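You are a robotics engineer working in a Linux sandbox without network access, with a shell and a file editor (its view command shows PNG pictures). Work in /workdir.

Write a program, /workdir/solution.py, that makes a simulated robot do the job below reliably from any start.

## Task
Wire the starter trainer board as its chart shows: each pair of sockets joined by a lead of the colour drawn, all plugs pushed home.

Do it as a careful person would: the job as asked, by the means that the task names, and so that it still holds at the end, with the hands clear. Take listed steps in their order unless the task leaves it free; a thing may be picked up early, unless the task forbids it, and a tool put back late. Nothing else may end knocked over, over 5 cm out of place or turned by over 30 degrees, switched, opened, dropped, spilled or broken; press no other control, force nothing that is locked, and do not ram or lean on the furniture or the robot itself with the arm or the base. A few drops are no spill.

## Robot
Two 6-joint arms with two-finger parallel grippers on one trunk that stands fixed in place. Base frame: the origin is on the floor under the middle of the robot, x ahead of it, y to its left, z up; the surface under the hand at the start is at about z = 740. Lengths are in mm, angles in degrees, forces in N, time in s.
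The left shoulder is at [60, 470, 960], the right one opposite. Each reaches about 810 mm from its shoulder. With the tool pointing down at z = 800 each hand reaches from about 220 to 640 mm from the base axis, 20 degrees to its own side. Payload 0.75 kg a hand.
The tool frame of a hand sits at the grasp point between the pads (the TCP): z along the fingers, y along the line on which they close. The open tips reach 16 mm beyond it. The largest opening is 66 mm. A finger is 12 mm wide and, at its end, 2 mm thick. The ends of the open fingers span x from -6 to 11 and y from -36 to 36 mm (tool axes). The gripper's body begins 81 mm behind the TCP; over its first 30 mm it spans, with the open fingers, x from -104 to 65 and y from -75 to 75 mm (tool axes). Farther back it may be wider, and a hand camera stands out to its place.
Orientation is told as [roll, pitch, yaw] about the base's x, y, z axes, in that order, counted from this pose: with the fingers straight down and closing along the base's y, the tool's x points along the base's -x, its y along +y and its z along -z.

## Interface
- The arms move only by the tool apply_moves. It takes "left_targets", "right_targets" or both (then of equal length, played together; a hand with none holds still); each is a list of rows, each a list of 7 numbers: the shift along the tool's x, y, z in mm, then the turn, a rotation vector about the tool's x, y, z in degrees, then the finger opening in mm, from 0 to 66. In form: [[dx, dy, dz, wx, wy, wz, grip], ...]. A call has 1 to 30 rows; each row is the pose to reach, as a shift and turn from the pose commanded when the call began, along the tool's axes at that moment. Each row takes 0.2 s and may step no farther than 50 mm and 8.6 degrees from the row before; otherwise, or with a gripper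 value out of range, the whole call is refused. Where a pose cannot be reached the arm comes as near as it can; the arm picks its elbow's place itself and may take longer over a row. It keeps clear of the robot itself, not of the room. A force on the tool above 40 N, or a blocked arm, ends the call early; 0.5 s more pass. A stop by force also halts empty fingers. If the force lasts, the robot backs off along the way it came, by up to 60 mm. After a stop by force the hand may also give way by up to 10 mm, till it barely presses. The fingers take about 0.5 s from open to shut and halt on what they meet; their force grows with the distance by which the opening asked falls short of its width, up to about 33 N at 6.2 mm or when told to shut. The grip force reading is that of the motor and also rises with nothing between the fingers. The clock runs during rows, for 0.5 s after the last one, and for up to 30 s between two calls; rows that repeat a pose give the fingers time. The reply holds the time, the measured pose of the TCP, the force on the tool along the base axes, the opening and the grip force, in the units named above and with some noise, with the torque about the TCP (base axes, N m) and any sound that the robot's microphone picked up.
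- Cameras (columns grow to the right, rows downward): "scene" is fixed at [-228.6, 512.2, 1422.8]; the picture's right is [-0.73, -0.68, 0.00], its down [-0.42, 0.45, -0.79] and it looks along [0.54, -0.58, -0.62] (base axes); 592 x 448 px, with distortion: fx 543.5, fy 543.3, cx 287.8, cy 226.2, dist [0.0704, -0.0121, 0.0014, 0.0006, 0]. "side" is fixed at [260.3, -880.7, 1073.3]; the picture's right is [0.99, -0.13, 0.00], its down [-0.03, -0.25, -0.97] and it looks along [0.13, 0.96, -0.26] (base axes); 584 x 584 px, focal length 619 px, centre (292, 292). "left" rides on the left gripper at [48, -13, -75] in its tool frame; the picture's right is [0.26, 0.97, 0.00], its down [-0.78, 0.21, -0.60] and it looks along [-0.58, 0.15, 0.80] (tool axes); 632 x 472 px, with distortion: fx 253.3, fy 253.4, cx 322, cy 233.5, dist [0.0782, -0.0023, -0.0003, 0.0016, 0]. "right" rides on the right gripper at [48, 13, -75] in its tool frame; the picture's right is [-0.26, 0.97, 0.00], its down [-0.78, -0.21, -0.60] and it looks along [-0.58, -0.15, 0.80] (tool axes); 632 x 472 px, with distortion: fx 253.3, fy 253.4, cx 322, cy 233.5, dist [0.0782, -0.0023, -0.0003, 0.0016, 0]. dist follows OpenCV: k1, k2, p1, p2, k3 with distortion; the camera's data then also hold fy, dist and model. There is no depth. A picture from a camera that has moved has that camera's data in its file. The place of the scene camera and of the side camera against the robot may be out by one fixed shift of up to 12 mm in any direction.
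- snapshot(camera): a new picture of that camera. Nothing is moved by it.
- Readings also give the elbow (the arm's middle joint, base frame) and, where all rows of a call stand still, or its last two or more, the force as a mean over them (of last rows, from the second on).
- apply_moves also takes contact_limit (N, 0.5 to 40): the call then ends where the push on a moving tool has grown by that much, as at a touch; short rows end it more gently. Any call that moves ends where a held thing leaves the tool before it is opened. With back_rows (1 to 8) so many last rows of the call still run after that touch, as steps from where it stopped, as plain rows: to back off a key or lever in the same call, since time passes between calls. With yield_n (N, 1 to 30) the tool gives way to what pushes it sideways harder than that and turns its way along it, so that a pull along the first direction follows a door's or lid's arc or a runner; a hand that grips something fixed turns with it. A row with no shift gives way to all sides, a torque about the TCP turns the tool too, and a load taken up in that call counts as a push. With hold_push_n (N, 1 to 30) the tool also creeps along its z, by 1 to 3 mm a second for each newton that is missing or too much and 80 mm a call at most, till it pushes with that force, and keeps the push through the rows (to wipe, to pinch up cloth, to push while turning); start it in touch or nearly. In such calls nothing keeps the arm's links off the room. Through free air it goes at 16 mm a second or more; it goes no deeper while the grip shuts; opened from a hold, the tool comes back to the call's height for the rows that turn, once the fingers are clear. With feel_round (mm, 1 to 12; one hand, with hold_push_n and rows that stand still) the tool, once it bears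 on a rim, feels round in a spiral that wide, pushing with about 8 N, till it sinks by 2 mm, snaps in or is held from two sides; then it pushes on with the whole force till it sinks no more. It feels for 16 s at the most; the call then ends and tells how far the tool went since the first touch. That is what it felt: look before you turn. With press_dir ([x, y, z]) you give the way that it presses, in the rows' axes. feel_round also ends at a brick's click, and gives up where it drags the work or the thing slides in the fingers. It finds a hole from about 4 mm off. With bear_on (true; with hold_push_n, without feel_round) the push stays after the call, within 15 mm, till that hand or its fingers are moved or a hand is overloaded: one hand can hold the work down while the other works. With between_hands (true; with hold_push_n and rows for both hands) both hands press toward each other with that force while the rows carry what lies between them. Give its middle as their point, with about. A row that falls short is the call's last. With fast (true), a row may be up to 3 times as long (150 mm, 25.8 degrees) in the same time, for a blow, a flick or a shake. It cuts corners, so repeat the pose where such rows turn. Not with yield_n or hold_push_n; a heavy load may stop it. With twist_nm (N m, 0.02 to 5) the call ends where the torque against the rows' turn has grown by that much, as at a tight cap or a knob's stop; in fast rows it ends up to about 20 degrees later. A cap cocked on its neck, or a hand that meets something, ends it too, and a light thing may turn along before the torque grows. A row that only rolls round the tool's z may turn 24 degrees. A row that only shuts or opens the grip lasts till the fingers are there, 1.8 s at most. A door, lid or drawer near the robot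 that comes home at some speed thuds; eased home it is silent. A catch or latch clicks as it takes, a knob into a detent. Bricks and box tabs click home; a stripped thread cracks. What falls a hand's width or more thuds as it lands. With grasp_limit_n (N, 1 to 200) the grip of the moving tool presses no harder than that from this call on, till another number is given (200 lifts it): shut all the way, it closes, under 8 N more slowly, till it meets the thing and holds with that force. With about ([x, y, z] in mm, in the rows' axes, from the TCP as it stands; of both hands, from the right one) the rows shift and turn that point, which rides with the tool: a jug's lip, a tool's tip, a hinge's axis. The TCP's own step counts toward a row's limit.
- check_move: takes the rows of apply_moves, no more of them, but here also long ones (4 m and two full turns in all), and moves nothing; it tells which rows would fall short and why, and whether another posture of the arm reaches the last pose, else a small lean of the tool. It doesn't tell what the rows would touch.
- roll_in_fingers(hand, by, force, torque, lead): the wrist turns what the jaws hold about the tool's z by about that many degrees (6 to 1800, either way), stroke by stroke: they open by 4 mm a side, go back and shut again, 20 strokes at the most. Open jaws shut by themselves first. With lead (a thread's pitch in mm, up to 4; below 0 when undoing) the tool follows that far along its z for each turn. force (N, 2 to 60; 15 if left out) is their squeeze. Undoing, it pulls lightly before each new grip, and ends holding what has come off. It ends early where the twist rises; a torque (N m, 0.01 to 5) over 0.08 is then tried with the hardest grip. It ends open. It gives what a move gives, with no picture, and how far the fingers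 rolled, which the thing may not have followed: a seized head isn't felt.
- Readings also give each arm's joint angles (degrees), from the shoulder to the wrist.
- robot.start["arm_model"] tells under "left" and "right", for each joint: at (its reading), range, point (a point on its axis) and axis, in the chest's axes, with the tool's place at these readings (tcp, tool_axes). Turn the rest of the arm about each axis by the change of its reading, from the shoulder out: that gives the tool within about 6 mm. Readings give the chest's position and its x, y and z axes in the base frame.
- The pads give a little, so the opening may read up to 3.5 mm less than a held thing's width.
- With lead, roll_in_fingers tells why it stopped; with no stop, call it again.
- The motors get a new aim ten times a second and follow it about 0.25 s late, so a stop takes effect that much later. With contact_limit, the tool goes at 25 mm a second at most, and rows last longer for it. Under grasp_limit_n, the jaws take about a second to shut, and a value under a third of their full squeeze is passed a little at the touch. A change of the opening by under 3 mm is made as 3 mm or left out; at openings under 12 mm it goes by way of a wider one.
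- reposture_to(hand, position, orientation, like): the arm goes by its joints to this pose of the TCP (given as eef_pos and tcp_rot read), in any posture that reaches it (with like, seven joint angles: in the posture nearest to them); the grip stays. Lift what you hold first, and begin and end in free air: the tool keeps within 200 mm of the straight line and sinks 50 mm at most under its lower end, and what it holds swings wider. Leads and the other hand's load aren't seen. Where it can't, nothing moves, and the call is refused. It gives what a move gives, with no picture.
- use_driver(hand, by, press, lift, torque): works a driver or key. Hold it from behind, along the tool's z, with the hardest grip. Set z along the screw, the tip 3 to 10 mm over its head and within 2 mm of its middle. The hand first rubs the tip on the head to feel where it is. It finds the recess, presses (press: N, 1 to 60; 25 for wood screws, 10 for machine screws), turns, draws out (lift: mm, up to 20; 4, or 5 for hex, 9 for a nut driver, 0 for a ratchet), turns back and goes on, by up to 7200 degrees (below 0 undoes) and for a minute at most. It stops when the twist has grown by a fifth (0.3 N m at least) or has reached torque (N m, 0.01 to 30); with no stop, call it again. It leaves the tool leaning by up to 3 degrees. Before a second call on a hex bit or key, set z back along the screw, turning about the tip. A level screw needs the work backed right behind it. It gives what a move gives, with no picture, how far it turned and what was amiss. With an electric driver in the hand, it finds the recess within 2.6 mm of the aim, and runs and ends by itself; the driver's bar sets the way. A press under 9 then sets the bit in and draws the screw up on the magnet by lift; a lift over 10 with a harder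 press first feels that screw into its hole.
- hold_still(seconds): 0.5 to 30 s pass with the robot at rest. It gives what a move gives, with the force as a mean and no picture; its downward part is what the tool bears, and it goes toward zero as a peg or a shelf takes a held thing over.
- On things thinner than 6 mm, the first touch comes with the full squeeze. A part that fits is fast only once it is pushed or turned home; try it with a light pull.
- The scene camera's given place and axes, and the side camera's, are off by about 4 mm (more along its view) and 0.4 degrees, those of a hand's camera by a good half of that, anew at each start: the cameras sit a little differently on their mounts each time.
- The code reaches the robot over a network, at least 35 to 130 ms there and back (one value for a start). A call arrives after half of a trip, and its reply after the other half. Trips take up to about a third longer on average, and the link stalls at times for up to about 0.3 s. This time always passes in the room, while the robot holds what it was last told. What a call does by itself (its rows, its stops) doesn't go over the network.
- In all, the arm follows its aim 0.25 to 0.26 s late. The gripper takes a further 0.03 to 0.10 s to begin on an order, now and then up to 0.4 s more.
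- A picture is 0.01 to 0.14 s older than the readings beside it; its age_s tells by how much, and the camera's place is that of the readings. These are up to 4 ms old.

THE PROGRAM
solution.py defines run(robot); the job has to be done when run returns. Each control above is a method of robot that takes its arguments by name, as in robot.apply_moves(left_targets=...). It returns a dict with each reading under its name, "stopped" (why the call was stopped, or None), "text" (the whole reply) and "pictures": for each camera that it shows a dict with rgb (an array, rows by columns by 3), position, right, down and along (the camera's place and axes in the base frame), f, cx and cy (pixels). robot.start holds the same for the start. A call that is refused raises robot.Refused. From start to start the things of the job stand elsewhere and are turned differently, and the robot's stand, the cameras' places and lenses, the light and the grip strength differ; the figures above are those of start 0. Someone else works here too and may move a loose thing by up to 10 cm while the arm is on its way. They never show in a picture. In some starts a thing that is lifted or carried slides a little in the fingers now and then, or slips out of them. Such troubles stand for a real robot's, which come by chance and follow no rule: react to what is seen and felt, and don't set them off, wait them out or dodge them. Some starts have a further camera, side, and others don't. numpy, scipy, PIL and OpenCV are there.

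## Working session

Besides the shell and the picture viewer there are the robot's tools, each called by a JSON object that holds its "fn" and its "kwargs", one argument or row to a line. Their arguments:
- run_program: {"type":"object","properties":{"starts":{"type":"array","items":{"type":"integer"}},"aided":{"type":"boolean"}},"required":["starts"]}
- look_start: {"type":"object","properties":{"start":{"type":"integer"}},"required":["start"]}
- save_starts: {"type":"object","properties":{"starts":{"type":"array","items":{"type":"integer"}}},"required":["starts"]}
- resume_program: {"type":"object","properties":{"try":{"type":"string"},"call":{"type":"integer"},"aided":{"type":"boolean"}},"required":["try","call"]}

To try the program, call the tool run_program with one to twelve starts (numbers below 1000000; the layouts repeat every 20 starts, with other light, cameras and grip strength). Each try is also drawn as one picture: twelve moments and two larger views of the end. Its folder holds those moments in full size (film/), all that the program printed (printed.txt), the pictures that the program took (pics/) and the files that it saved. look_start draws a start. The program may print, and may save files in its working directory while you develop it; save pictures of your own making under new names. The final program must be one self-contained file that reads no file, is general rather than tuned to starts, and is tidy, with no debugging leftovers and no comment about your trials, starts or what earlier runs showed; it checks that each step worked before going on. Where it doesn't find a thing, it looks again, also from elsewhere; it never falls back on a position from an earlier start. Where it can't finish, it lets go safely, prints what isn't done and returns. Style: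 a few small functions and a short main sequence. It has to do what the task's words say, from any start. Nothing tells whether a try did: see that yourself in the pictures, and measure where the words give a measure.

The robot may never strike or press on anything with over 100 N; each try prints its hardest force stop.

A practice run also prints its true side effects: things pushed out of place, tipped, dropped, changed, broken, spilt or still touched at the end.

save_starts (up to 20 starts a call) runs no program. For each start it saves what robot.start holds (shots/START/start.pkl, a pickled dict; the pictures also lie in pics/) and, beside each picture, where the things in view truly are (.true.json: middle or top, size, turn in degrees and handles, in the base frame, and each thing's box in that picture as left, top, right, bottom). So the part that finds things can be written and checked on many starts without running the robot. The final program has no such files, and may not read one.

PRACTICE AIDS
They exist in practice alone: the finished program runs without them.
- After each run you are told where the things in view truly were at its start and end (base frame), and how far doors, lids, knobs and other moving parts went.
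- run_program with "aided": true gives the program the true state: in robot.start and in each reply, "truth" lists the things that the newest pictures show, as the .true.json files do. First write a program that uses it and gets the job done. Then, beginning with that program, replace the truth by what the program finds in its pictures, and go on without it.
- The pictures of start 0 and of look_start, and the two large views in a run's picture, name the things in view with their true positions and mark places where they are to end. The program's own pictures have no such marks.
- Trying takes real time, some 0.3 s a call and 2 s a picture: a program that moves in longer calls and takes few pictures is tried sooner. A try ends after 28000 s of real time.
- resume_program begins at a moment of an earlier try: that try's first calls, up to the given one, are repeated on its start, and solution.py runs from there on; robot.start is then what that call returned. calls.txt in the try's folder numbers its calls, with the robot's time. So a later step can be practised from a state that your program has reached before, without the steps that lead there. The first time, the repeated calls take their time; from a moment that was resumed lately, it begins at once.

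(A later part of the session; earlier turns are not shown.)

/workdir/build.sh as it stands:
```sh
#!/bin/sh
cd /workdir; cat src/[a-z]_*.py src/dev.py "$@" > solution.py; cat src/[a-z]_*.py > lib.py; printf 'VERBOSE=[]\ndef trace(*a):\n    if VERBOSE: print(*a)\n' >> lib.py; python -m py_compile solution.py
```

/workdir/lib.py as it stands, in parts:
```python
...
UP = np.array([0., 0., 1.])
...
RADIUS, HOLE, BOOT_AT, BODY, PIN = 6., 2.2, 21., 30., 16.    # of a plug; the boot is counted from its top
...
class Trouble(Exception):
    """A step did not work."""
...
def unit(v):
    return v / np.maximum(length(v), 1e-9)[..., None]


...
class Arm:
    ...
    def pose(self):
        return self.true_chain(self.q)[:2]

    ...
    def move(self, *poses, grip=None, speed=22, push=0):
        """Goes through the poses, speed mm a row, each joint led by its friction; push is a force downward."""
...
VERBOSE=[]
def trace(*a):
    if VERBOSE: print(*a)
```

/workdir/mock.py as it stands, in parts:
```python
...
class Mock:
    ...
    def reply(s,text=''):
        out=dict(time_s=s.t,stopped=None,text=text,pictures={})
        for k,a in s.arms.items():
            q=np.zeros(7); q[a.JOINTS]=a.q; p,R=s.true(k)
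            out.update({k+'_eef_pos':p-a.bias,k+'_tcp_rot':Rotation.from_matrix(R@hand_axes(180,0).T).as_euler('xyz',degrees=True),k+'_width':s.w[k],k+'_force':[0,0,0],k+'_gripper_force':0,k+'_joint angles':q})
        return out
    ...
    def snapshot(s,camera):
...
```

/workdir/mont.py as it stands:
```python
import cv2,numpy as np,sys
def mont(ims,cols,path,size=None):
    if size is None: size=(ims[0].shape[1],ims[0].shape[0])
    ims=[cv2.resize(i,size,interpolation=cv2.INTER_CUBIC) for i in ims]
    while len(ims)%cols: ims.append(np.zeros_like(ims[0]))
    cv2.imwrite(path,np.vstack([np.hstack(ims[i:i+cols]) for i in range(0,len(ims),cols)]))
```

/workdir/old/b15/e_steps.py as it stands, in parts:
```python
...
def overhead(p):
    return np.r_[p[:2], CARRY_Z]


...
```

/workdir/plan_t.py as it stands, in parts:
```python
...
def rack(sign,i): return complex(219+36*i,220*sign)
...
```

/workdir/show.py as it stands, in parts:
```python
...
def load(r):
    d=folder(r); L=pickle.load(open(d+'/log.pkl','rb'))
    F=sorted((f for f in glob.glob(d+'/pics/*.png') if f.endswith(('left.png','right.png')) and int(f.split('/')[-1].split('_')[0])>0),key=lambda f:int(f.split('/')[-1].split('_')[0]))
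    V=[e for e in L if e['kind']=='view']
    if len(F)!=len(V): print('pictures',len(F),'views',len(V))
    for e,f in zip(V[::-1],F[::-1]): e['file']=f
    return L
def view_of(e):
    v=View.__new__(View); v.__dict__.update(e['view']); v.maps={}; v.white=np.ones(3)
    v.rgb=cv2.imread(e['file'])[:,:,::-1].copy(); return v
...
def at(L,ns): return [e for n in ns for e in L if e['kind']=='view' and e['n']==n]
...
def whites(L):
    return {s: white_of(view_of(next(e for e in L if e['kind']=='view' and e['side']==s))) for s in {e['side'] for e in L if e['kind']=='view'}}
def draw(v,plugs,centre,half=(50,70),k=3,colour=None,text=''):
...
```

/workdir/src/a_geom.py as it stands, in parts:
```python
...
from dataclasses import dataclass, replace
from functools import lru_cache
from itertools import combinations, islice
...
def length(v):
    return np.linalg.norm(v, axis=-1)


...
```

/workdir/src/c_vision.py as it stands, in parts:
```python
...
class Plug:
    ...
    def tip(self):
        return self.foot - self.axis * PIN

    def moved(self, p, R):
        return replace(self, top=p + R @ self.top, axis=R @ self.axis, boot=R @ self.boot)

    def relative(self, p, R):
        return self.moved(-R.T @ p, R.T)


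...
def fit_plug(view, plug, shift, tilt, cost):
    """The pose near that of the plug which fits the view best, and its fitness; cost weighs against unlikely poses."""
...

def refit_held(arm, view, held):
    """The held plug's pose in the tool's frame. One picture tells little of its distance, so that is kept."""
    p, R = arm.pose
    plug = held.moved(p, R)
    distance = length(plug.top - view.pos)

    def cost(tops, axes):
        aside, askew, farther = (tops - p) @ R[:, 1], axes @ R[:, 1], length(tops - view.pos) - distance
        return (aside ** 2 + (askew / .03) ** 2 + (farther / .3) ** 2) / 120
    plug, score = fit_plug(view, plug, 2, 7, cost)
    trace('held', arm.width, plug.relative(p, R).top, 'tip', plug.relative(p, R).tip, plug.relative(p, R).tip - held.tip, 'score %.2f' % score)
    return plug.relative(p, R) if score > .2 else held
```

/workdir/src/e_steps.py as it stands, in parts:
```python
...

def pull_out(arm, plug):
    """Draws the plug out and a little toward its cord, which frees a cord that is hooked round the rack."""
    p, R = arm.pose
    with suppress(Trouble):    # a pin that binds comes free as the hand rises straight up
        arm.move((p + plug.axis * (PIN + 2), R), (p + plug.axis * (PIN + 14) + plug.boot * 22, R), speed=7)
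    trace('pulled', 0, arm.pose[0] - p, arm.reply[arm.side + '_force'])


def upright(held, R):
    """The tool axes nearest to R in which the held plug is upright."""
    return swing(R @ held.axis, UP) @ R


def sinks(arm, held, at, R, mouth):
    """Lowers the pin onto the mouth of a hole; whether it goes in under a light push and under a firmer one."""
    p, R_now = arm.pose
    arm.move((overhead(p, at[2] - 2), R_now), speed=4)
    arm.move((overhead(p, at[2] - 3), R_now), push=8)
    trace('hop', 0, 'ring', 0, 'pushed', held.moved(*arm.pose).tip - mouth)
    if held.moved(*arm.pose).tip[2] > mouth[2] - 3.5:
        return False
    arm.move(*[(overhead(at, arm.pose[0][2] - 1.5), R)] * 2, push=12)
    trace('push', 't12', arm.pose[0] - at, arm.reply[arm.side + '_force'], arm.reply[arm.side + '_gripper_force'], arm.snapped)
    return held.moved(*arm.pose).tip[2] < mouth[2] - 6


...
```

{"fn": "resume_program", "kwargs": {
  "try": "039_start615",
  "call": 248
}}

```text
start 615: the program ran to its end; ended at 368 s after 9 calls; force stops 0; side effects: tr blue a is still touched; picture: runs/041_start615/film.png
truly, at the start (base frame, mm): red patch lead middle [237.0, 323.0, 750.0]; red banana plug middle [255.0, 220.0, 769.0], turned 180.0 degrees; red patch lead middle [309.0, 323.0, 750.0]; red banana plug middle [291.0, 220.0, 769.0], turned 180.0 degrees; red banana plug middle [327.0, 220.0, 769.0], turned 180.0 degrees; blue patch lead middle [381.0, 323.0, 750.0]; blue banana plug middle [363.0, 220.0, 769.0], turned 180.0 degrees; blue banana plug middle [399.0, 220.0, 769.0], turned 180.0 degrees; green patch lead middle [453.0, 323.0, 750.0]; green banana plug middle [435.0, 220.0, 769.0], turned 180.0 degrees; green banana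 plug middle [471.0, 220.0, 769.0], turned 180.0 degrees; yellow patch lead middle [237.0, -323.0, 750.0]; yellow banana plug middle [219.0, -220.0, 769.0], turned 0.0 degrees; yellow banana plug middle [255.0, -220.0, 769.0], turned 0.0 degrees; yellow patch lead middle [309.0, -323.0, 750.0]; yellow banana plug middle [291.0, -220.0, 769.0], turned 0.0 degrees
truly, at the end (base frame, mm): red patch lead middle [237.0, 323.0, 750.0]; red banana plug middle [219.0, 220.0, 769.0], turned 180.0 degrees; red banana plug middle [255.0, 220.0, 769.0], turned 180.0 degrees; red patch lead middle [309.0, 323.0, 750.0]; red banana plug middle [291.0, 220.0, 769.0], turned 180.0 degrees; red banana plug middle [327.0, 220.0, 769.0], turned 180.0 degrees; blue patch lead middle [381.0, 323.0, 750.0]; blue banana plug middle [363.0, 220.0, 769.0], turned 180.0 degrees; blue banana plug middle [399.0, 220.0, 769.0], turned 180.0 degrees; green patch lead middle [453.0, 323.0, 750.0]; green banana plug middle [435.0, 220.0, 769.0], turned 180.0 degrees; green banana plug middle [471.0, 220.0, 769.0], turned 180.0 degrees; yellow patch lead middle [270.0, -127.0, 770.0]; yellow banana plug middle [270.0, -15.0, 785.0], turned -18.0 degrees; yellow banana plug middle [374.0, -66.0, 785.0], turned -46.0 degrees; yellow patch lead middle [300.0, -207.0, 769.0]
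[ 435.9 -226.5  791.4]
[ 435.8 -227.6  795.2] [-1.2, 2.7, -10.1] 10.6 False
[ 435.6 -232.6  801.9] [13.2, 8.3, -11.8] 10.6 False
[ 439.4 -235.4  817.9] [0.2, 0.6, -6.6] 10.6 False
[ 439.5 -237.4  849.3] [0.0, 0.8, -6.2] 10.6 False
```

```bash
cd /workdir && ls runs/041_start615/pics; python - <<'E'
import cv2,glob,numpy as np
from mont import mont
F=sorted(glob.glob('runs/041_start615/pics/*right.png'))
ims=[]
for f in F[-5:]:
    i=cv2.imread(f)[90:300,200:420]; i=cv2.resize(i,None,fx=2.2,fy=2.2,interpolation=cv2.INTER_CUBIC); cv2.putText(i,f[-13:],(5,15),0,.5,(0,255,255),1); ims.append(i)
mont(ims,3,'v/a.png')
E
```

```text
287_right.json
287_right.png
289_right.json
289_right.png
291_right.json
291_right.png
293_right.json
293_right.png
295_right.json
295_right.png
```

View /workdir/v/a.png

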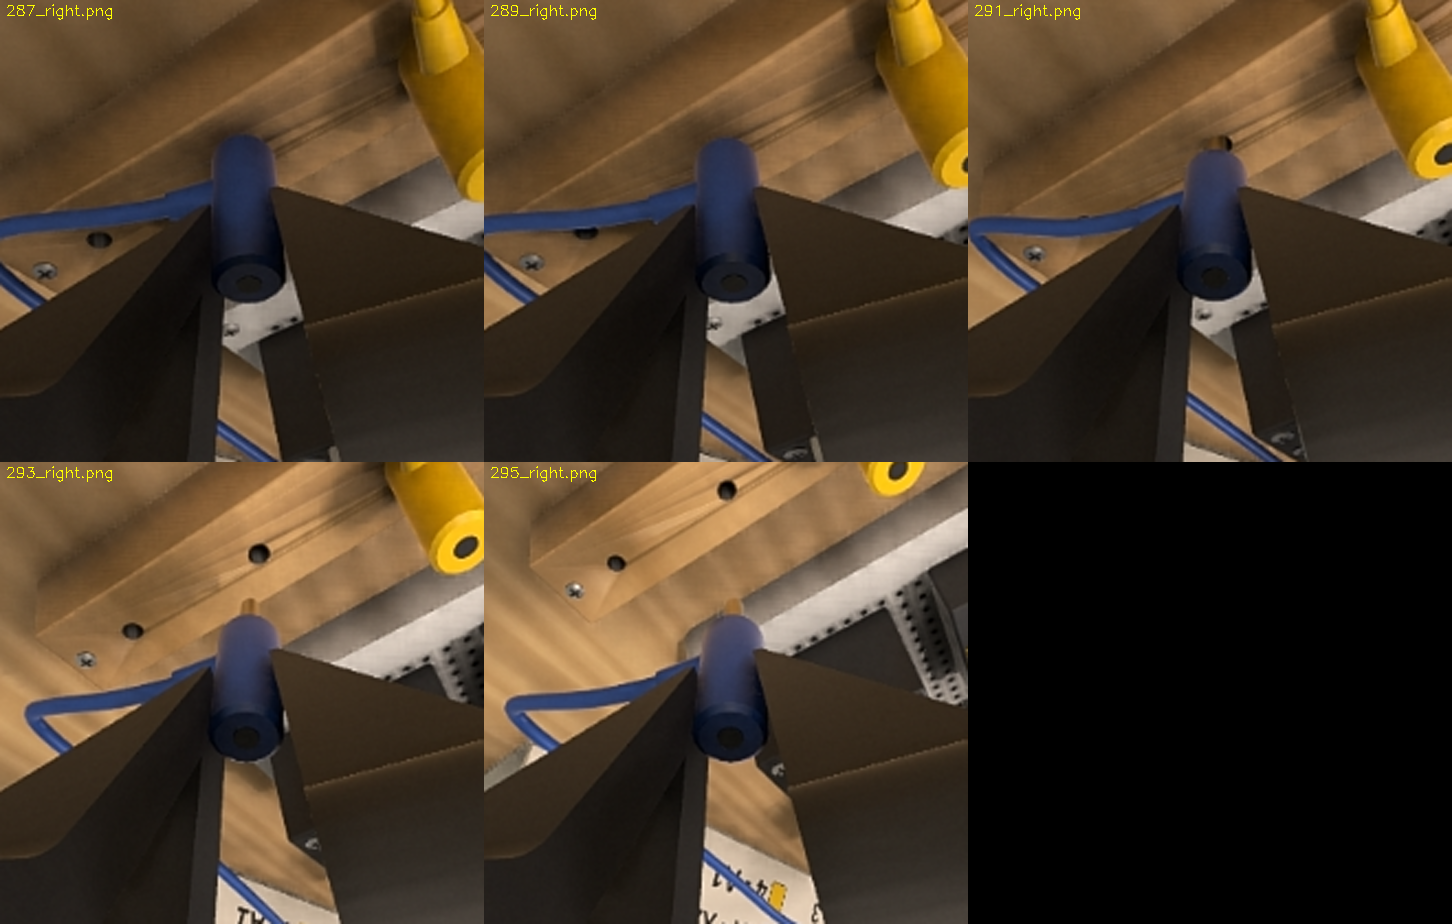

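```bash
cd /workdir && cat > solution.py <<'E'
def run(robot):
    robot.snapshot(camera='right')
E
```

```text
(no output)
```

{"fn": "resume_program", "kwargs": {
  "try": "039_start615",
  "call": 249
}}

```text
start 615: the program ran to its end; ended at 364 s after 1 calls; force stops 0; side effects: tr blue a is still touched; picture: runs/042_start615/film.png
truly, at the start (base frame, mm): red patch lead middle [237.0, 323.0, 750.0]; red banana plug middle [255.0, 220.0, 769.0], turned 180.0 degrees; red patch lead middle [309.0, 323.0, 750.0]; red banana plug middle [291.0, 220.0, 769.0], turned 180.0 degrees; red banana plug middle [327.0, 220.0, 769.0], turned 180.0 degrees; blue patch lead middle [381.0, 323.0, 750.0]; blue banana plug middle [363.0, 220.0, 769.0], turned 180.0 degrees; blue banana plug middle [399.0, 220.0, 769.0], turned 180.0 degrees; green patch lead middle [453.0, 323.0, 750.0]; green banana plug middle [435.0, 220.0, 769.0], turned 180.0 degrees; green banana plug middle [471.0, 220.0, 769.0], turned 180.0 degrees; yellow patch lead middle [237.0, -323.0, 750.0]; yellow banana plug middle [219.0, -220.0, 769.0], turned 0.0 degrees; yellow banana plug middle [255.0, -220.0, 769.0], turned 0.0 degrees; yellow patch lead middle [309.0, -323.0, 750.0]; yellow banana plug middle [291.0, -220.0, 769.0], turned 0.0 degrees
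truly, at the end (base frame, mm): red patch lead middle [237.0, 323.0, 750.0]; red banana plug middle [219.0, 220.0, 769.0], turned 180.0 degrees; red banana plug middle [255.0, 220.0, 769.0], turned 180.0 degrees; red patch lead middle [309.0, 323.0, 750.0]; red banana plug middle [291.0, 220.0, 769.0], turned 180.0 degrees; red banana plug middle [327.0, 220.0, 769.0], turned 180.0 degrees; blue patch lead middle [381.0, 323.0, 750.0]; blue banana plug middle [363.0, 220.0, 769.0], turned 180.0 degrees; blue banana plug middle [399.0, 220.0, 769.0], turned 180.0 degrees; green patch lead middle [453.0, 323.0, 750.0]; green banana plug middle [435.0, 220.0, 769.0], turned 180.0 degrees; green banana plug middle [471.0, 220.0, 769.0], turned 180.0 degrees; yellow patch lead middle [270.0, -127.0, 770.0]; yellow banana plug middle [270.0, -15.0, 785.0], turned -18.0 degrees; yellow banana plug middle [374.0, -66.0, 785.0], turned -46.0 degrees; yellow patch lead middle [300.0, -207.0, 769.0]
```

{"fn": "resume_program", "kwargs": {
  "try": "039_start604",
  "call": 356
}}

```text
start 604: the program ran to its end; ended at 481 s after 1 calls; force stops 0; side effects: tr yellow b is still touched; picture: runs/043_start604/film.png
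truly, at the start (base frame, mm): red patch lead middle [237.0, 323.0, 750.0]; red banana plug middle [219.0, 220.0, 769.0], turned 180.0 degrees; red banana plug middle [255.0, 220.0, 769.0], turned 180.0 degrees; red patch lead middle [309.0, 323.0, 750.0]; red banana plug middle [291.0, 220.0, 769.0], turned 180.0 degrees; red banana plug middle [327.0, 220.0, 769.0], turned 180.0 degrees; blue patch lead middle [381.0, 323.0, 750.0]; blue banana plug middle [363.0, 220.0, 769.0], turned 180.0 degrees; blue banana plug middle [399.0, 220.0, 769.0], turned 180.0 degrees; green patch lead middle [453.0, 323.0, 750.0]; green banana plug middle [435.0, 220.0, 769.0], turned 180.0 degrees; green banana plug middle [471.0, 220.0, 769.0], turned 180.0 degrees; yellow patch lead middle [237.0, -323.0, 750.0]; yellow banana plug middle [219.0, -220.0, 769.0], turned 0.0 degrees; yellow banana plug middle [255.0, -220.0, 769.0], turned 0.0 degrees; yellow patch lead middle [309.0, -323.0, 750.0]
truly, at the end (base frame, mm): red patch lead middle [237.0, 323.0, 750.0]; red banana plug middle [219.0, 220.0, 769.0], turned 180.0 degrees; red banana plug middle [255.0, 220.0, 769.0], turned 180.0 degrees; red patch lead middle [309.0, 323.0, 750.0]; red banana plug middle [291.0, 220.0, 769.0], turned 180.0 degrees; red banana plug middle [327.0, 220.0, 769.0], turned 180.0 degrees; blue patch lead middle [381.0, 323.0, 750.0]; blue banana plug middle [363.0, 220.0, 769.0], turned 180.0 degrees; blue banana plug middle [399.0, 220.0, 769.0], turned 180.0 degrees; green patch lead middle [453.0, 323.0, 750.0]; green banana plug middle [435.0, 220.0, 769.0], turned 180.0 degrees; green banana plug middle [471.0, 220.0, 769.0], turned 180.0 degrees; yellow patch lead middle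 [270.0, -127.0, 770.0]; yellow banana plug middle [270.0, -15.0, 785.0], turned -17.0 degrees; yellow banana plug middle [374.0, -66.0, 785.0], turned -45.0 degrees; yellow patch lead middle [295.0, -207.0, 770.0]
```

```bash
cd /workdir && python - <<'E'
import cv2,glob,numpy as np
from mont import mont
ims=[]
for d in ('042_start615','043_start604'):
    f=sorted(glob.glob(f'runs/{d}/pics/*right.png'))[-1]
    i=cv2.imread(f)[90:300,200:420]; i=cv2.resize(i,None,fx=2.2,fy=2.2,interpolation=cv2.INTER_CUBIC); cv2.putText(i,d,(5,15),0,.5,(0,255,255),1); ims.append(i)
mont(ims,2,'v/a.png')
E
```

```text
(no output)
```

View /workdir/v/a.png

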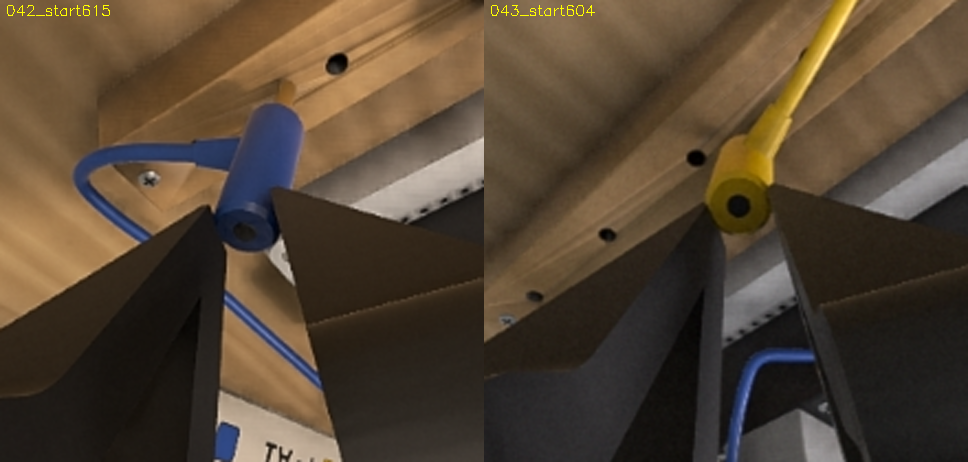

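```bash
cd /workdir && cat > t3.py <<'E'
import re,glob,sys,numpy as np
np.set_printoptions(precision=3,suppress=True,linewidth=200)
D=[]
for f in sorted(f for r in range(24,40) for f in glob.glob(f'runs/{r:03d}_*/trace.txt')):
    loc=[];name=''
    for l in open(f):
        if '====' in l: name=l.split()[3]; loc=[]
        if '] locate' in l: loc.append([float(x) for x in re.findall(r'-?\d+\.?\d*',l.split('locate')[1])])
        if 'pulled' in l and len(loc)>=2:
            pu=[float(x) for x in re.findall(r'-?\d+\.?\d*',l.split('pulled')[1])]
            D.append((f[5:17],name,loc[-2],loc[-1],pu))
A=np.array([d[2] for d in D]);B=np.array([d[3] for d in D]);P=np.array([d[4] for d in D])
print(len(D))
print('axis1 sd',A[:,3:5].std(0),'axis2 sd',B[:,3:5].std(0),'corr',np.corrcoef(A[:,3],B[:,3])[0,1],np.corrcoef(A[:,4],B[:,4])[0,1])
print('foot1',A[:,6:9].std(0),np.abs(A[:,6:9]).max(0),'foot2',B[:,6:9].std(0))
print('corr axis2 vs foot1',np.corrcoef(B[:,3],A[:,6])[0,1],np.corrcoef(B[:,4],A[:,7])[0,1])
print('top2-top1',(B[:,:3]-A[:,:3]).std(0),np.abs(B[:,:3]-A[:,:3]).max(0))
for n in dict.fromkeys(d[1] for d in D):
    m=np.array([d[1]==n for d in D]); print(n,m.sum(),'a1',A[m,3:5].mean(0),A[m,3:5].std(0),'a2',B[m,3:5].mean(0),B[m,3:5].std(0),'foot1',A[m,6:8].mean(0),'lift',np.percentile(P[m,3],[0,10,50]))
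for i in np.argsort(-np.hypot(B[:,3],B[:,4]))[:12]: print(D[i][0],D[i][1],A[i,3:5],A[i,6:9],A[i,10],B[i,3:5],B[i,6:9],B[i,10],P[i,1:])
E
python t3.py
```

```text
629
axis1 sd [0.045 0.041] axis2 sd [0.044 0.05 ] corr 0.8463186943017287 0.7755484520546783
foot1 [0.896 1.112 0.04 ] [4.95 3.8  0.2 ] foot2 [0.878 0.74  0.24 ]
corr axis2 vs foot1 0.2254339151435921 0.5824745632298646
top2-top1 [0.604 0.486 0.265] [3.34 3.02 1.04]
1 40 a1 [-0.019  0.022] [0.012 0.009] a2 [-0.002 -0.003] [0.008 0.008] foot1 [ 1.609 -0.43 ] lift [28.87  29.535 30.645]
96 40 a1 [0.097 0.084] [0.011 0.009] a2 [0.091 0.093] [0.009 0.008] foot1 [1.289 1.026] lift [30.84  32.073 33.29 ]
4 40 a1 [-0.018  0.016] [0.009 0.011] a2 [ 0.005 -0.008] [0.007 0.006] foot1 [ 1.062 -0.374] lift [29.22  29.706 30.96 ]
A1 40 a1 [-0.003 -0.004] [0.009 0.011] a2 [0.007 0.003] [0.009 0.01 ] foot1 [1.405 0.751] lift [28.85  29.685 30.93 ]
0B 40 a1 [-0.054 -0.019] [0.02  0.028] a2 [-0.065 -0.001] [0.014 0.011] foot1 [0.47  0.819] lift [25.46  26.704 28.33 ]
A2 39 a1 [-0.016 -0.045] [0.034 0.024] a2 [ 0.047 -0.12 ] [0.035 0.033] foot1 [ 2.188 -1.81 ] lift [22.37  25.002 26.53 ]
3 39 a1 [-0.019  0.015] [0.008 0.01 ] a2 [ 0.003 -0.007] [0.009 0.007] foot1 [ 1.457 -0.414] lift [29.13  29.956 31.25 ]
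2 39 a1 [ 0.001 -0.006] [0.008 0.009] a2 [ 0.011 -0.005] [0.01  0.011] foot1 [1.425 0.464] lift [28.3   29.702 30.71 ]
97 39 a1 [-0.034  0.032] [0.011 0.033] a2 [ 0.004 -0.018] [0.01  0.013] foot1 [ 2.127 -1.087] lift [28.48  30.142 30.49 ]
+A 39 a1 [-0.065 -0.054] [0.019 0.028] a2 [-0.052 -0.092] [0.012 0.02 ] foot1 [ 0.636 -1.52 ] lift [23.47 25.64 26.86]
95 39 a1 [-0.008 -0.013] [0.009 0.011] a2 [ 0.012 -0.013] [0.007 0.008] foot1 [1.043 0.334] lift [27.25  29.526 30.42 ]
+B 39 a1 [0.072 0.08 ] [0.016 0.015] a2 [0.059 0.059] [0.012 0.015] foot1 [0.35  0.281] lift [29.86 30.58 31.93]
X2 39 a1 [-0.046  0.003] [0.012 0.028] a2 [-0.048  0.002] [0.011 0.013] foot1 [1.83  0.173] lift [27.84  29.694 30.82 ]
0A 39 a1 [-0.023  0.007] [0.013 0.014] a2 [0.008 0.023] [0.008 0.019] foot1 [ 0.951 -0.39 ] lift [27.02  28.572 29.66 ]
X1 39 a1 [-0.055  0.017] [0.018 0.024] a2 [-0.067 -0.005] [0.012 0.01 ] foot1 [ 0.411 -0.181] lift [27.04  28.966 30.3  ]
98 39 a1 [-0.041  0.03 ] [0.009 0.008] a2 [-0.025  0.032] [0.008 0.008] foot1 [0.713 1.707] lift [25.15 27.02 28.58]
030_start533 A2 [-0.01 -0.05] [ 2.15 -1.5   0.1 ] 0.85 [ 0.06 -0.16] [ 0.44  1.86 -0.27] 0.54 [21.99 -8.67 25.49 -9.6  -2.7   2.6 ]
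039_start613 A2 [ 0.02 -0.07] [ 1.38 -0.72 -0.03] 0.8 [ 0.06 -0.16] [ 0.35  1.97 -0.3 ] 0.52 [ 22.22 -10.41  25.77  -9.8   -3.1    2.  ]
024_start514 A2 [ 0.01 -0.07] [ 1.03 -1.39  0.05] 0.8 [ 0.06 -0.16] [-0.28  0.22 -0.47] 0.58 [ 19.72  -9.64  24.93 -10.8   -3.     1.5 ]
035_start538 A2 [ 0.02 -0.07] [ 1.51 -0.4  -0.02] 0.81 [ 0.05 -0.16] [ 0.4   1.43 -0.35] 0.59 [ 21.06 -11.64  25.62  -9.3   -2.5    0.9 ]
024_start512 A2 [ 0.04 -0.09] [ 1.09 -0.27  0.05] 0.77 [ 0.07 -0.15] [ 0.48  1.04 -0.22] 0.6 [ 21.12 -11.34  25.4  -11.4   -3.2    1.1 ]
024_start513 A2 [ 0.05 -0.09] [ 0.61 -0.23  0.03] 0.82 [ 0.06 -0.15] [ 0.67  1.33 -0.17] 0.61 [ 20.18 -12.36  24.86  -9.9   -2.6    2.1 ]
024_start518 A2 [-0.03 -0.04] [ 4.95 -1.38  0.04] 0.83 [ 0.06 -0.15] [ 1.73  0.28 -0.46] 0.61 [ 20.19 -10.12  26.91 -10.4   -2.9    1.3 ]
024_start520 A2 [ 0.05 -0.08] [ 0.79 -1.23  0.02] 0.79 [ 0.07 -0.14] [ 0.61  1.2  -0.16] 0.6 [19.76 -9.66 25.02 -9.8  -2.6   0.9 ]
027_start530 96 [0.08 0.09] [0.04 0.19 0.02] 0.56 [0.1  0.12] [0.75 0.94 0.11] 0.53 [-14.02  -8.56  33.83   6.7    5.7   -6.3 ]
030_start530 96 [0.09 0.09] [1.56 0.33 0.05] 0.56 [0.1  0.12] [2.09 1.22 0.13] 0.52 [-13.44  -9.98  34.93   6.4    5.6   -6.3 ]
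039_start604 A2 [ 0.05 -0.09] [ 0.94 -0.88  0.02] 0.81 [ 0.08 -0.13] [ 0.73  1.71 -0.15] 0.63 [ 21.1  -10.29  25.99 -10.1   -3.6    0.1 ]
035_start539 A2 [ 0.05 -0.09] [ 2.72 -0.48 -0.1 ] 0.83 [ 0.08 -0.13] [ 2.78  0.96 -0.14] 0.66 [ 22.31 -11.69  27.37  -9.5   -2.7    1.4 ]
```

```bash
cd /workdir && cat > t4.py <<'E'
import re,glob,sys,numpy as np
np.set_printoptions(precision=2,suppress=True,linewidth=200)
num=lambda s:[float(x) for x in re.findall(r'-?\d+\.?\d*',s)]
D=[];T=[];E=[]
for f in sorted(f for r in range(21,40) for f in glob.glob(f'runs/{r:03d}_*/trace.txt')):
    first=False;name=''
    for l in open(f):
        if '====' in l: name=l.split()[3]
        if 'closed' in l: first=True; cl=num(l.split('closed')[1])
        if '] held' in l and first:
            first=False; v=num(l.split('held')[1]); D.append((f[5:17],name,v,cl))
        if 'hop 0' in l: E.append(num(l.split('pushed')[1])+[f[5:17]])
        if '] push t' in l: v=num(l.split('push t')[1]); T.append((v[0],v[3],'True' in l,f[5:17],name))
top=np.array([d[2][1:4] for d in D]); sc=np.array([d[2][10] for d in D])
print(len(D),'top',top.mean(0),top.std(0),'|top| pct',np.percentile(np.linalg.norm(top,axis=1),[50,90,99,99.5]),'score pct',np.percentile(sc,[.5,2,10,50]))
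for d in D:
    if np.linalg.norm(d[2][1:4])>3: print(d[0],d[1],d[2][1:4],d[2][7:11],d[3][1:])
h=np.array([e[2] for e in E]); print('hop depth',np.percentile(h,[0,.2,1,10,50,90]))
for t in (12,16,18,20,23,26):
    z=np.array([x[1] for x in T if x[0]==t]); print(t,len(z),np.sort(z)[:5],np.percentile(z,[10,50,90]))
E
python t4.py
```

```text
975 top [-0.19  0.07 -0.6 ] [0.88 0.41 1.09] |top| pct [1.14 2.28 3.79 4.77] score pct [0.29 0.32 0.38 0.48]
021_start302 A1 [-1.24, -0.17, -2.89] [-0.26, -0.04, -0.5, 0.55] [-0.53, -0.37, -2.56]
021_start313 98 [4.6, 0.88, 0.8] [1.35, -0.94, 2.38, 0.62] [1.15, -0.84, -0.91]
022_start302 96 [-0.82, 0.01, -3.88] [0.46, -0.41, -0.25, 0.54] [-0.11, -0.03, -3.86]
022_start311 A1 [2.85, 0.05, 1.74] [-3.85, -0.18, 2.87, 0.49] [-0.91, 0.34, 0.2]
022_start316 2 [-0.35, -0.01, -3.43] [0.76, -0.41, -0.68, 0.53] [0.45, -0.73, -3.0]
022_start316 X1 [-0.74, 0.26, -3.7] [-1.84, -0.15, -0.33, 0.47] [0.41, -1.29, -2.93]
023_start500 A1 [-0.71, -0.14, -3.21] [0.22, -0.24, -0.48, 0.5] [-0.08, 0.51, -2.89]
023_start502 0A [-1.85, 0.37, -2.46] [-0.15, 0.6, -0.53, 0.48] [-0.6, 0.51, -2.3]
023_start503 A2 [-2.1, -0.91, -2.59] [1.1, -0.48, -1.71, 0.58] [-0.73, -0.03, -1.74]
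023_start503 X2 [-1.78, 0.2, -2.49] [1.26, -0.17, -0.93, 0.48] [0.05, 0.82, -2.33]
023_start507 A1 [-0.12, -0.44, -3.29] [0.2, -0.53, -0.69, 0.48] [-0.69, 1.31, -2.58]
023_start508 +A [-0.41, 0.23, -3.05] [0.42, 0.13, -1.45, 0.51] [1.48, -0.33, -1.75]
023_start511 96 [0.44, -0.23, -3.09] [0.69, 0.13, 0.04, 0.51] [0.01, 0.69, -3.18]
024_start513 3 [-0.92, 0.16, -3.53] [0.12, 0.35, -0.16, 0.37] [0.52, -0.27, -3.54]
024_start516 96 [-0.69, -0.05, -2.94] [0.91, 0.03, -0.28, 0.52] [-0.33, -0.08, -2.99]
024_start516 A2 [-2.64, 0.21, -2.61] [1.26, -0.29, -1.62, 0.61] [-1.19, -0.27, -2.03]
024_start516 X1 [-0.51, -0.14, -3.17] [-0.32, -0.56, -0.7, 0.39] [1.08, -0.63, -2.37]
024_start518 X1 [-1.37, 0.13, -3.18] [0.03, 0.72, -0.19, 0.5] [-0.13, 0.13, -3.27]
024_start518 98 [-2.08, 0.75, -3.46] [1.4, -0.26, -0.46, 0.59] [-0.9, -0.89, -3.81]
024_start523 98 [0.25, 0.93, -2.89] [1.32, -0.13, 0.28, 0.52] [0.65, -0.55, -3.31]
027_start524 +A [-0.05, 0.38, -3.38] [-1.62, 0.59, 1.5, 0.57] [-0.21, 0.54, -4.43]
027_start524 95 [-0.61, 0.1, -5.41] [-0.18, 0.3, -0.15, 0.46] [-0.46, -0.78, -5.21]
027_start526 96 [-1.64, -0.18, -2.79] [0.46, 0.13, -0.57, 0.53] [-0.34, -0.75, -2.62]
027_start528 0A [-1.25, 0.52, -3.2] [-0.7, 1.02, -0.11, 0.48] [-0.23, 0.09, -3.13]
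027_start528 98 [-2.12, 0.95, -2.01] [1.21, -0.11, -0.66, 0.58] [-0.91, -1.26, -2.16]
027_start530 A2 [-0.33, -1.41, -5.25] [-1.24, -0.6, -0.23, 0.48] [1.84, -0.31, -4.47]
030_start524 3 [-0.93, -0.36, -2.89] [-0.27, -0.14, -0.57, 0.4] [-0.07, 0.59, -2.41]
030_start530 A2 [-1.89, -0.91, -2.46] [2.12, -1.41, -2.53, 0.52] [-0.47, -0.06, -1.19]
030_start532 98 [-0.29, 0.74, -3.72] [1.76, -0.49, -0.58, 0.58] [0.99, -0.38, -3.57]
030_start535 4 [2.22, 0.56, 1.99] [-7.0, -0.17, 2.92, 0.44] [0.27, -0.53, 0.54]
035_start536 4 [-1.27, 0.28, -2.79] [0.52, -0.06, -0.45, 0.47] [-0.68, 0.52, -2.73]
039_start524 95 [-1.21, -0.07, -2.94] [0.08, 0.02, 0.28, 0.43] [1.13, -0.12, -3.46]
039_start604 A1 [4.77, 0.1, 1.07] [3.72, 0.05, 3.79, 0.51] [-0.8, 0.02, -2.38]
039_start604 2 [10.92, 0.83, 6.82] [-7.33, 0.7, 7.32, 0.49] [-0.2, -0.58, 0.29]
039_start604 X2 [-1.5, 0.69, -3.23] [0.4, -0.08, -0.03, 0.52] [-0.58, 0.42, -3.6]
039_start613 98 [-0.73, 0.55, -4.12] [1.23, -0.11, 0.28, 0.65] [-0.23, -0.09, -4.77]
039_start615 A2 [8.92, 2.19, 4.99] [-10.34, 3.69, 6.06, 0.34] [0.47, 0.67, 0.28]
039_start615 +B [-1.3, -0.03, -3.09] [-0.41, 0.26, 0.2, 0.54] [0.08, 0.29, -3.45]
hop depth [-11.48 -10.03  -9.27  -7.35  -5.34  -0.96]
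12 978 [-26.17 -17.41 -16.97 -16.93 -16.75] [-12.01 -10.22  -8.66]
16 912 [-33.38 -19.23 -18.92 -18.88 -18.81] [-16.81 -13.75 -11.94]
18 856 [-35.47 -23.8  -23.   -22.74 -22.67] [-19.12 -16.73 -14.04]
20 578 [-35.62 -25.54 -25.09 -24.75 -24.53] [-21.33 -18.27 -15.77]
23 233 [-35.57 -28.55 -26.96 -26.91 -26.81] [-24.95 -19.95 -16.67]
26 98 [-35.26 -29.38 -28.1  -27.94 -27.85] [-26.95 -21.72 -18.08]
```

```bash
cd /workdir && mkdir -p old/b39 && cp src/[a-e]_*.py old/b39/ && python - <<'E'
import re
p='src/c_vision.py'; s=open(p).read()
i=s.index('def refit_held')
s=s[:i]+'''def refit_held(arm, view, held):
    """The held plug's pose in the tool's frame. Its distance, which shows poorly, is kept unless the plug has slid."""
    p, R = arm.pose
    plug = held.moved(p, R)
    distance = length(plug.top - view.pos)

    def cost(tops, axes, slack=1):
        aside, askew, farther = (tops - p) @ R[:, 1], axes @ R[:, 1], length(tops - view.pos) - distance
        return (aside ** 2 + (askew / .03 / slack) ** 2 + (farther / .3 / slack) ** 2) / 120
    seen, score = fit_plug(view, plug, 2, 7, cost)
    if length(seen.top - plug.top) > 4 or held.top[2] > 5:
        trace('SLID', seen.relative(p, R).top, score)
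        seen, score = fit_plug(view, seen, 4, 20, partial(cost, slack=30))
    trace('held', arm.width, seen.relative(p, R).top, 'tip', seen.relative(p, R).tip, seen.relative(p, R).tip - held.tip, 'score %.2f' % score)
    return seen.relative(p, R) if score > .2 else held
'''
open(p,'w').write(s)
p='src/a_geom.py'; s=open(p).read()
s=s.replace('from functools import lru_cache','from functools import lru_cache, partial'); open(p,'w').write(s)
E
./build.sh; cat > t5.py <<'E'
from show import *
lib.VERBOSE.append(1)
ims=[]
class A: width=0
for r,ns,c,t0 in (('39_615',[252,258],'blue',0),('39_604',[359,366],'yellow',0),('39_604',[182,187],'yellow',-2.4),('21_313',[319],'green',-.9)):
    L=load(r); W=whites(L)
    held=Plug(c,np.array([0,0,t0]),-np.array([np.sin(np.radians(15)),0,np.cos(np.radians(15))]),np.array([1.,0,0]))
    for e in at(L,ns):
        v=view_of(e); v.white=W[e['side']]; p,R=A.pose=e['pose']
        print(r,e['n']); held=refit_held(A,v,held)
        ims.append(draw(v,[held.moved(p,R)],p+R@np.array([5,0,20.]),half=(55,70),k=3.5,text=f"{r} {e['n']}"))
mont(ims,4,'v/a.png')
E
python t5.py
```

```text
39_615 252
SLID [8.73 2.12 5.36] 0.34718142145403996
held 0 [ 2.52 -0.17 15.36] tip [12.97  9.85 59.02] [ 1.07  9.85 14.59] score 0.64
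39_615 258
SLID [ 2.18 -0.03 15.23] 0.3673636494503293
held 0 [ 1.72 -0.61 16.62] tip [16.97  9.37 58.85] [ 4.   -0.48 -0.17] score 0.58
39_604 359
SLID [11.2   0.92  6.27] 0.48002946636181393
held 0 [ 8.65  0.1  11.73] tip [-12.55  -5.78  52.13] [-24.45  -5.78   7.7 ] score 0.55
39_604 366
SLID [ 8.99 -0.16 11.85] 0.5342816640778675
held 0 [ 9.06 -0.01 12.02] tip [-11.94  -6.39  52.45] [ 0.61 -0.61  0.32] score 0.60
39_604 182
SLID [5.   0.17 0.73] 0.503072213554272
held 0 [ 2.48 -0.44  4.69] tip [14.91 -0.34 48.98] [ 3.   -0.34  6.95] score 0.53
39_604 187
held 0 [ 1.86 -0.47  4.34] tip [16.94 -0.66 47.8 ] [ 2.03 -0.32 -1.18] score 0.48
21_313 319
SLID [4.15 0.99 1.43] 0.6135351476037219
held 0 [4.59 0.93 0.71] tip [14.7  -1.25 45.53] [ 2.8  -1.25  2.  ] score 0.62
```

View /workdir/v/a.png

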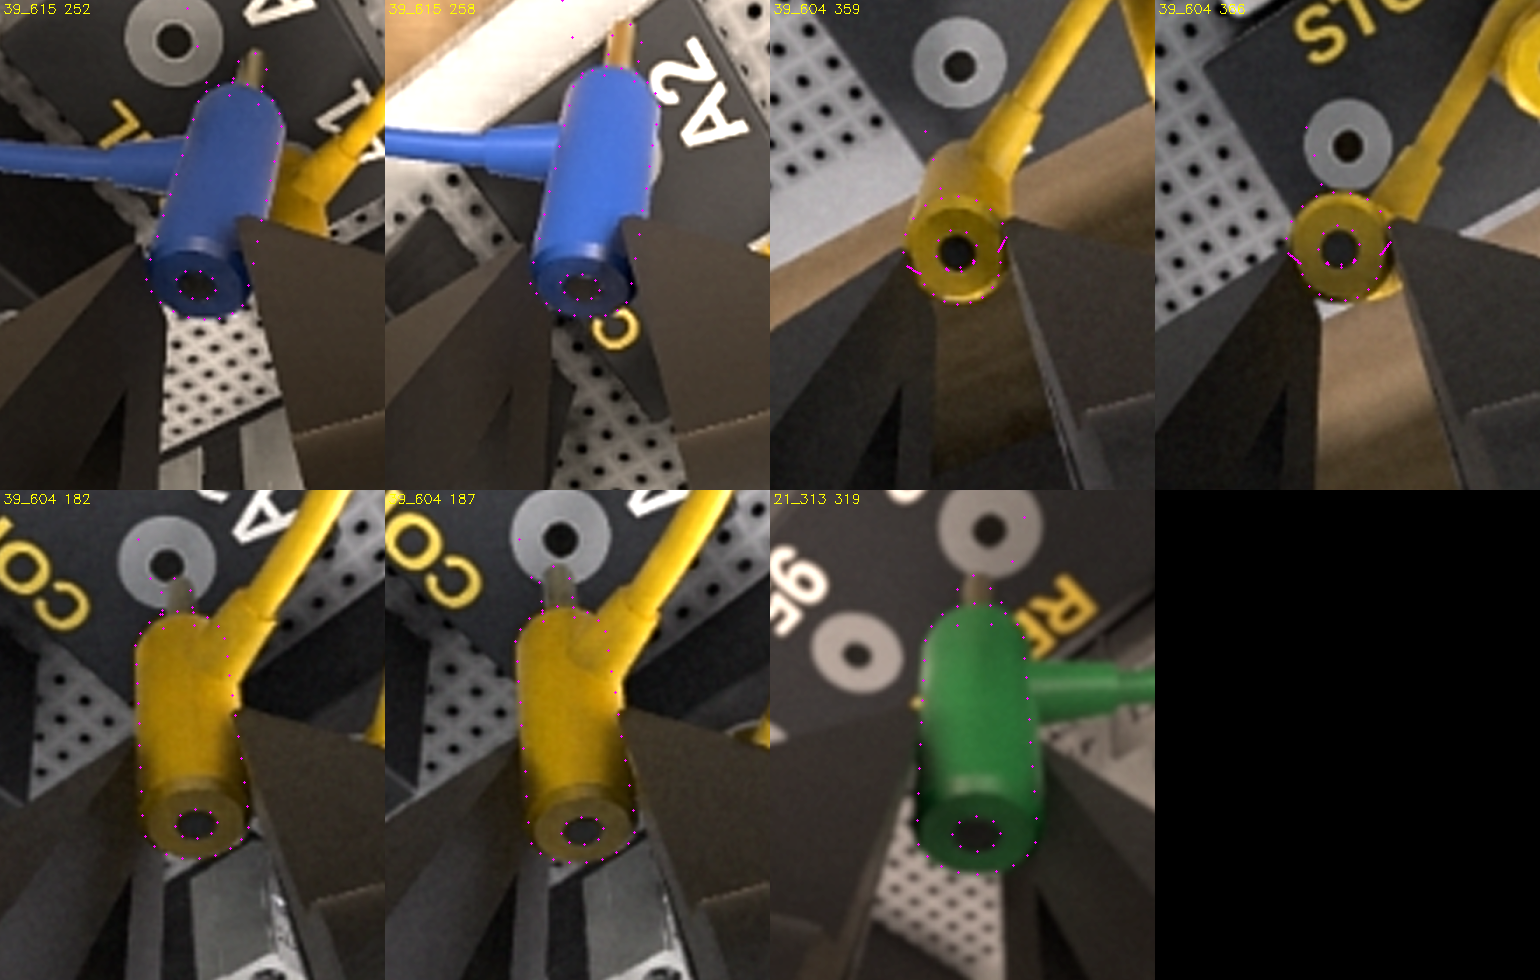

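```bash
cd /workdir && python - <<'E'
p='src/c_vision.py'; s=open(p).read()
s=s.replace('''        return (aside ** 2 + (askew / .03 / slack) ** 2 + (farther / .3 / slack) ** 2) / 120
''','''        swung = length(axes - plug.axis)
        return (aside ** 2 + (swung / .22) ** 2 + (askew / .03 / slack) ** 2 + (farther / .3 / slack) ** 2) / 120
''')
open(p,'w').write(s)
p='src/e_steps.py'; s=open(p).read()
a=s.index('def pull_out'); b=s.index('def upright')
s=s[:a]+'''def pull_out(arm, plug):
    """Draws the plug clear of its hole, then a little toward its cord, which frees a cord hooked round the rack."""
    p, R = arm.pose
    for lift in PIN + np.array([4, 9, 14, 19]):
        arm.move((p + unit(UP + plug.axis) * lift, R), speed=7)
        trace('lifted', lift, arm.pose[0] - p, arm.reply[arm.side + '_force'])
        if arm.pose[0][2] > p[2] + PIN + 1:
            break
    else:
        raise Trouble('the plug does not come out')
    arm.move((p + plug.axis * (PIN + 14) + plug.boot * 22, R), speed=7)
    trace('pulled', 0, arm.pose[0] - p, arm.reply[arm.side + '_force'])


'''+s[b:]
s=s.replace('''    arm.move(*[(overhead(at, arm.pose[0][2] - 1.5), R)] * 2, push=12)
''','''    with suppress(Trouble):
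        arm.move(*[(overhead(at, arm.pose[0][2] - 1.5), R)] * 2, push=12)
''')
s=s.replace("return held.moved(*arm.pose).tip[2] < mouth[2] - 6","return 6 < mouth[2] - held.moved(*arm.pose).tip[2] < PIN + 5")
open(p,'w').write(s)
E
./build.sh; python t5.py; grep -n "pulled\|TROUBLE\|!!" runs/0[23]*/trace.txt | grep -v "\] pulled" | cut -c1-210 | head -60
```

```text
39_615 252
SLID [8.64 2.08 5.33] 0.346477587560745
held 0 [ 2.49 -0.18 15.43] tip [12.98  9.83 59.08] [ 1.07  9.83 14.65] score 0.64
39_615 258
SLID [ 2.18 -0.04 15.3 ] 0.3726953379188557
held 0 [ 1.8  -0.59 16.47] tip [16.99  9.37 58.73] [ 4.02 -0.46 -0.35] score 0.58
39_604 359
SLID [11.17  0.93  6.25] 0.4797933658702507
held 0 [ 7.98 -0.11 12.79] tip [ 2.86  0.79 58.5 ] [-9.04  0.79 14.07] score 0.52
39_604 366
SLID [ 8.56 -0.41 13.02] 0.55168564372376
held 0 [ 9.08 -0.2  12.16] tip [-6.88 -5.13 55.02] [-9.74 -5.92 -3.47] score 0.59
39_604 182
SLID [5.   0.16 0.74] 0.5031111239505477
held 0 [ 2.48 -0.43  4.69] tip [14.91 -0.33 48.97] [ 3.01 -0.33  6.94] score 0.53
39_604 187
held 0 [ 1.87 -0.47  4.33] tip [16.93 -0.65 47.8 ] [ 2.01 -0.32 -1.18] score 0.48
21_313 319
SLID [4.16 0.99 1.43] 0.6130384124523469
held 0 [4.57 0.94 0.75] tip [14.7  -1.25 45.56] [ 2.79 -1.25  2.03] score 0.62
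runs/020_start406/trace.txt:78:[83 134s] !! apply_moves ['stopped in row 7 (right hand): the force on the tool passed its limit at 40 N (the readings are from after the stop); the commanded pose is now the meas
runs/021_start302/trace.txt:66:[58 99s] TROUBLE connect forced
runs/021_start302/trace.txt:95:[111 171s] TROUBLE connect forced
runs/021_start302/trace.txt:165:[248 362s] TROUBLE connect forced
runs/021_start302/trace.txt:223:[365 500s] TROUBLE connect forced
runs/021_start303/trace.txt:69:[60 103s] TROUBLE connect forced
runs/021_start303/trace.txt:102:[123 166s] TROUBLE set_in the pin does not go in
runs/021_start303/trace.txt:153:[218 286s] TROUBLE connect forced
runs/021_start303/trace.txt:238:[391 514s] TROUBLE connect forced
runs/021_start303/trace.txt:270:[441 586s] TROUBLE connect forced
runs/021_start307/trace.txt:69:[63 105s] TROUBLE connect forced
runs/021_start307/trace.txt:101:[115 181s] TROUBLE connect forced
runs/021_start307/trace.txt:134:[191 257s] TROUBLE set_in the pin does not go in
runs/021_start307/trace.txt:221:[346 474s] TROUBLE connect forced
runs/021_start307/trace.txt:253:[399 559s] TROUBLE connect forced
runs/021_start309/trace.txt:69:[59 101s] TROUBLE connect forced
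runs/021_start309/trace.txt:103:[114 178s] TROUBLE connect forced
runs/021_start309/trace.txt:163:[228 345s] TROUBLE connect forced
runs/021_start309/trace.txt:201:[294 436s] TROUBLE connect forced
runs/021_start311/trace.txt:67:[59 103s] TROUBLE connect forced
runs/021_start311/trace.txt:118:[166 237s] TROUBLE connect forced
runs/021_start311/trace.txt:125:[186 260s] TROUBLE connect the plug is not seen
runs/021_start311/trace.txt:127:[192 267s] TROUBLE connect the plug is not seen
runs/021_start311/trace.txt:129:[198 273s] TROUBLE connect the plug is not seen
runs/021_start311/trace.txt:170:[277 396s] TROUBLE connect forced
runs/021_start311/trace.txt:183:[297 417s] TROUBLE connect no grasp is in reach
runs/021_start311/trace.txt:191:[309 424s] TROUBLE connect no grasp is in reach
runs/021_start311/trace.txt:220:[357 497s] TROUBLE connect forced
runs/021_start313/trace.txt:66:[57 100s] TROUBLE connect forced
runs/021_start313/trace.txt:95:[114 178s] TROUBLE connect forced
runs/021_start313/trace.txt:158:[232 357s] TROUBLE connect forced
runs/021_start313/trace.txt:191:[293 444s] TROUBLE connect forced
runs/021_start314/trace.txt:66:[55 99s] TROUBLE connect forced
runs/021_start314/trace.txt:95:[109 174s] TROUBLE connect forced
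runs/021_start314/trace.txt:171:[266 388s] TROUBLE connect forced
runs/021_start314/trace.txt:204:[316 440s] TROUBLE set_in the pin does not go in
runs/021_start314/trace.txt:256:[403 560s] TROUBLE connect forced
runs/021_start316/trace.txt:65:[56 97s] TROUBLE connect forced
runs/021_start316/trace.txt:94:[116 175s] TROUBLE connect forced
runs/021_start316/trace.txt:104:[135 197s] TROUBLE connect the plug is not seen
runs/021_start316/trace.txt:110:[146 211s] TROUBLE connect the plug is not seen
runs/021_start316/trace.txt:117:[158 224s] TROUBLE connect the plug is not seen
runs/021_start316/trace.txt:166:[256 364s] TROUBLE connect forced
runs/021_start316/trace.txt:194:[307 437s] TROUBLE connect forced
runs/022_start302/trace.txt:84:[92 143s] TROUBLE connect forced
runs/022_start302/trace.txt:133:[186 272s] TROUBLE connect forced
runs/022_start302/trace.txt:177:[274 393s] TROUBLE connect forced
runs/022_start302/trace.txt:232:[380 543s] TROUBLE connect forced
runs/022_start303/trace.txt:83:[81 133s] TROUBLE connect forced
runs/022_start303/trace.txt:136:[179 264s] TROUBLE connect forced
runs/022_start303/trace.txt:181:[259 379s] TROUBLE connect forced
runs/022_start303/trace.txt:255:[393 555s] TROUBLE connect forced
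runs/022_start307/trace.txt:83:[86 139s] TROUBLE connect forced
runs/022_start307/trace.txt:135:[169 262s] TROUBLE connect forced
runs/022_start307/trace.txt:181:[244 375s] TROUBLE connect forced
runs/022_start307/trace.txt:226:[328 503s] TROUBLE connect forced
runs/022_start307/trace.txt:259:[376 552s] TROUBLE set_in the pin does not go in
runs/022_start307/trace.txt:292:[444 623s] TROUBLE set_in the pin does not go in
runs/022_start311/trace.txt:81:[81 136s] TROUBLE connect forced
runs/022_start311/trace.txt:131:[176 269s] TROUBLE connect forced
```

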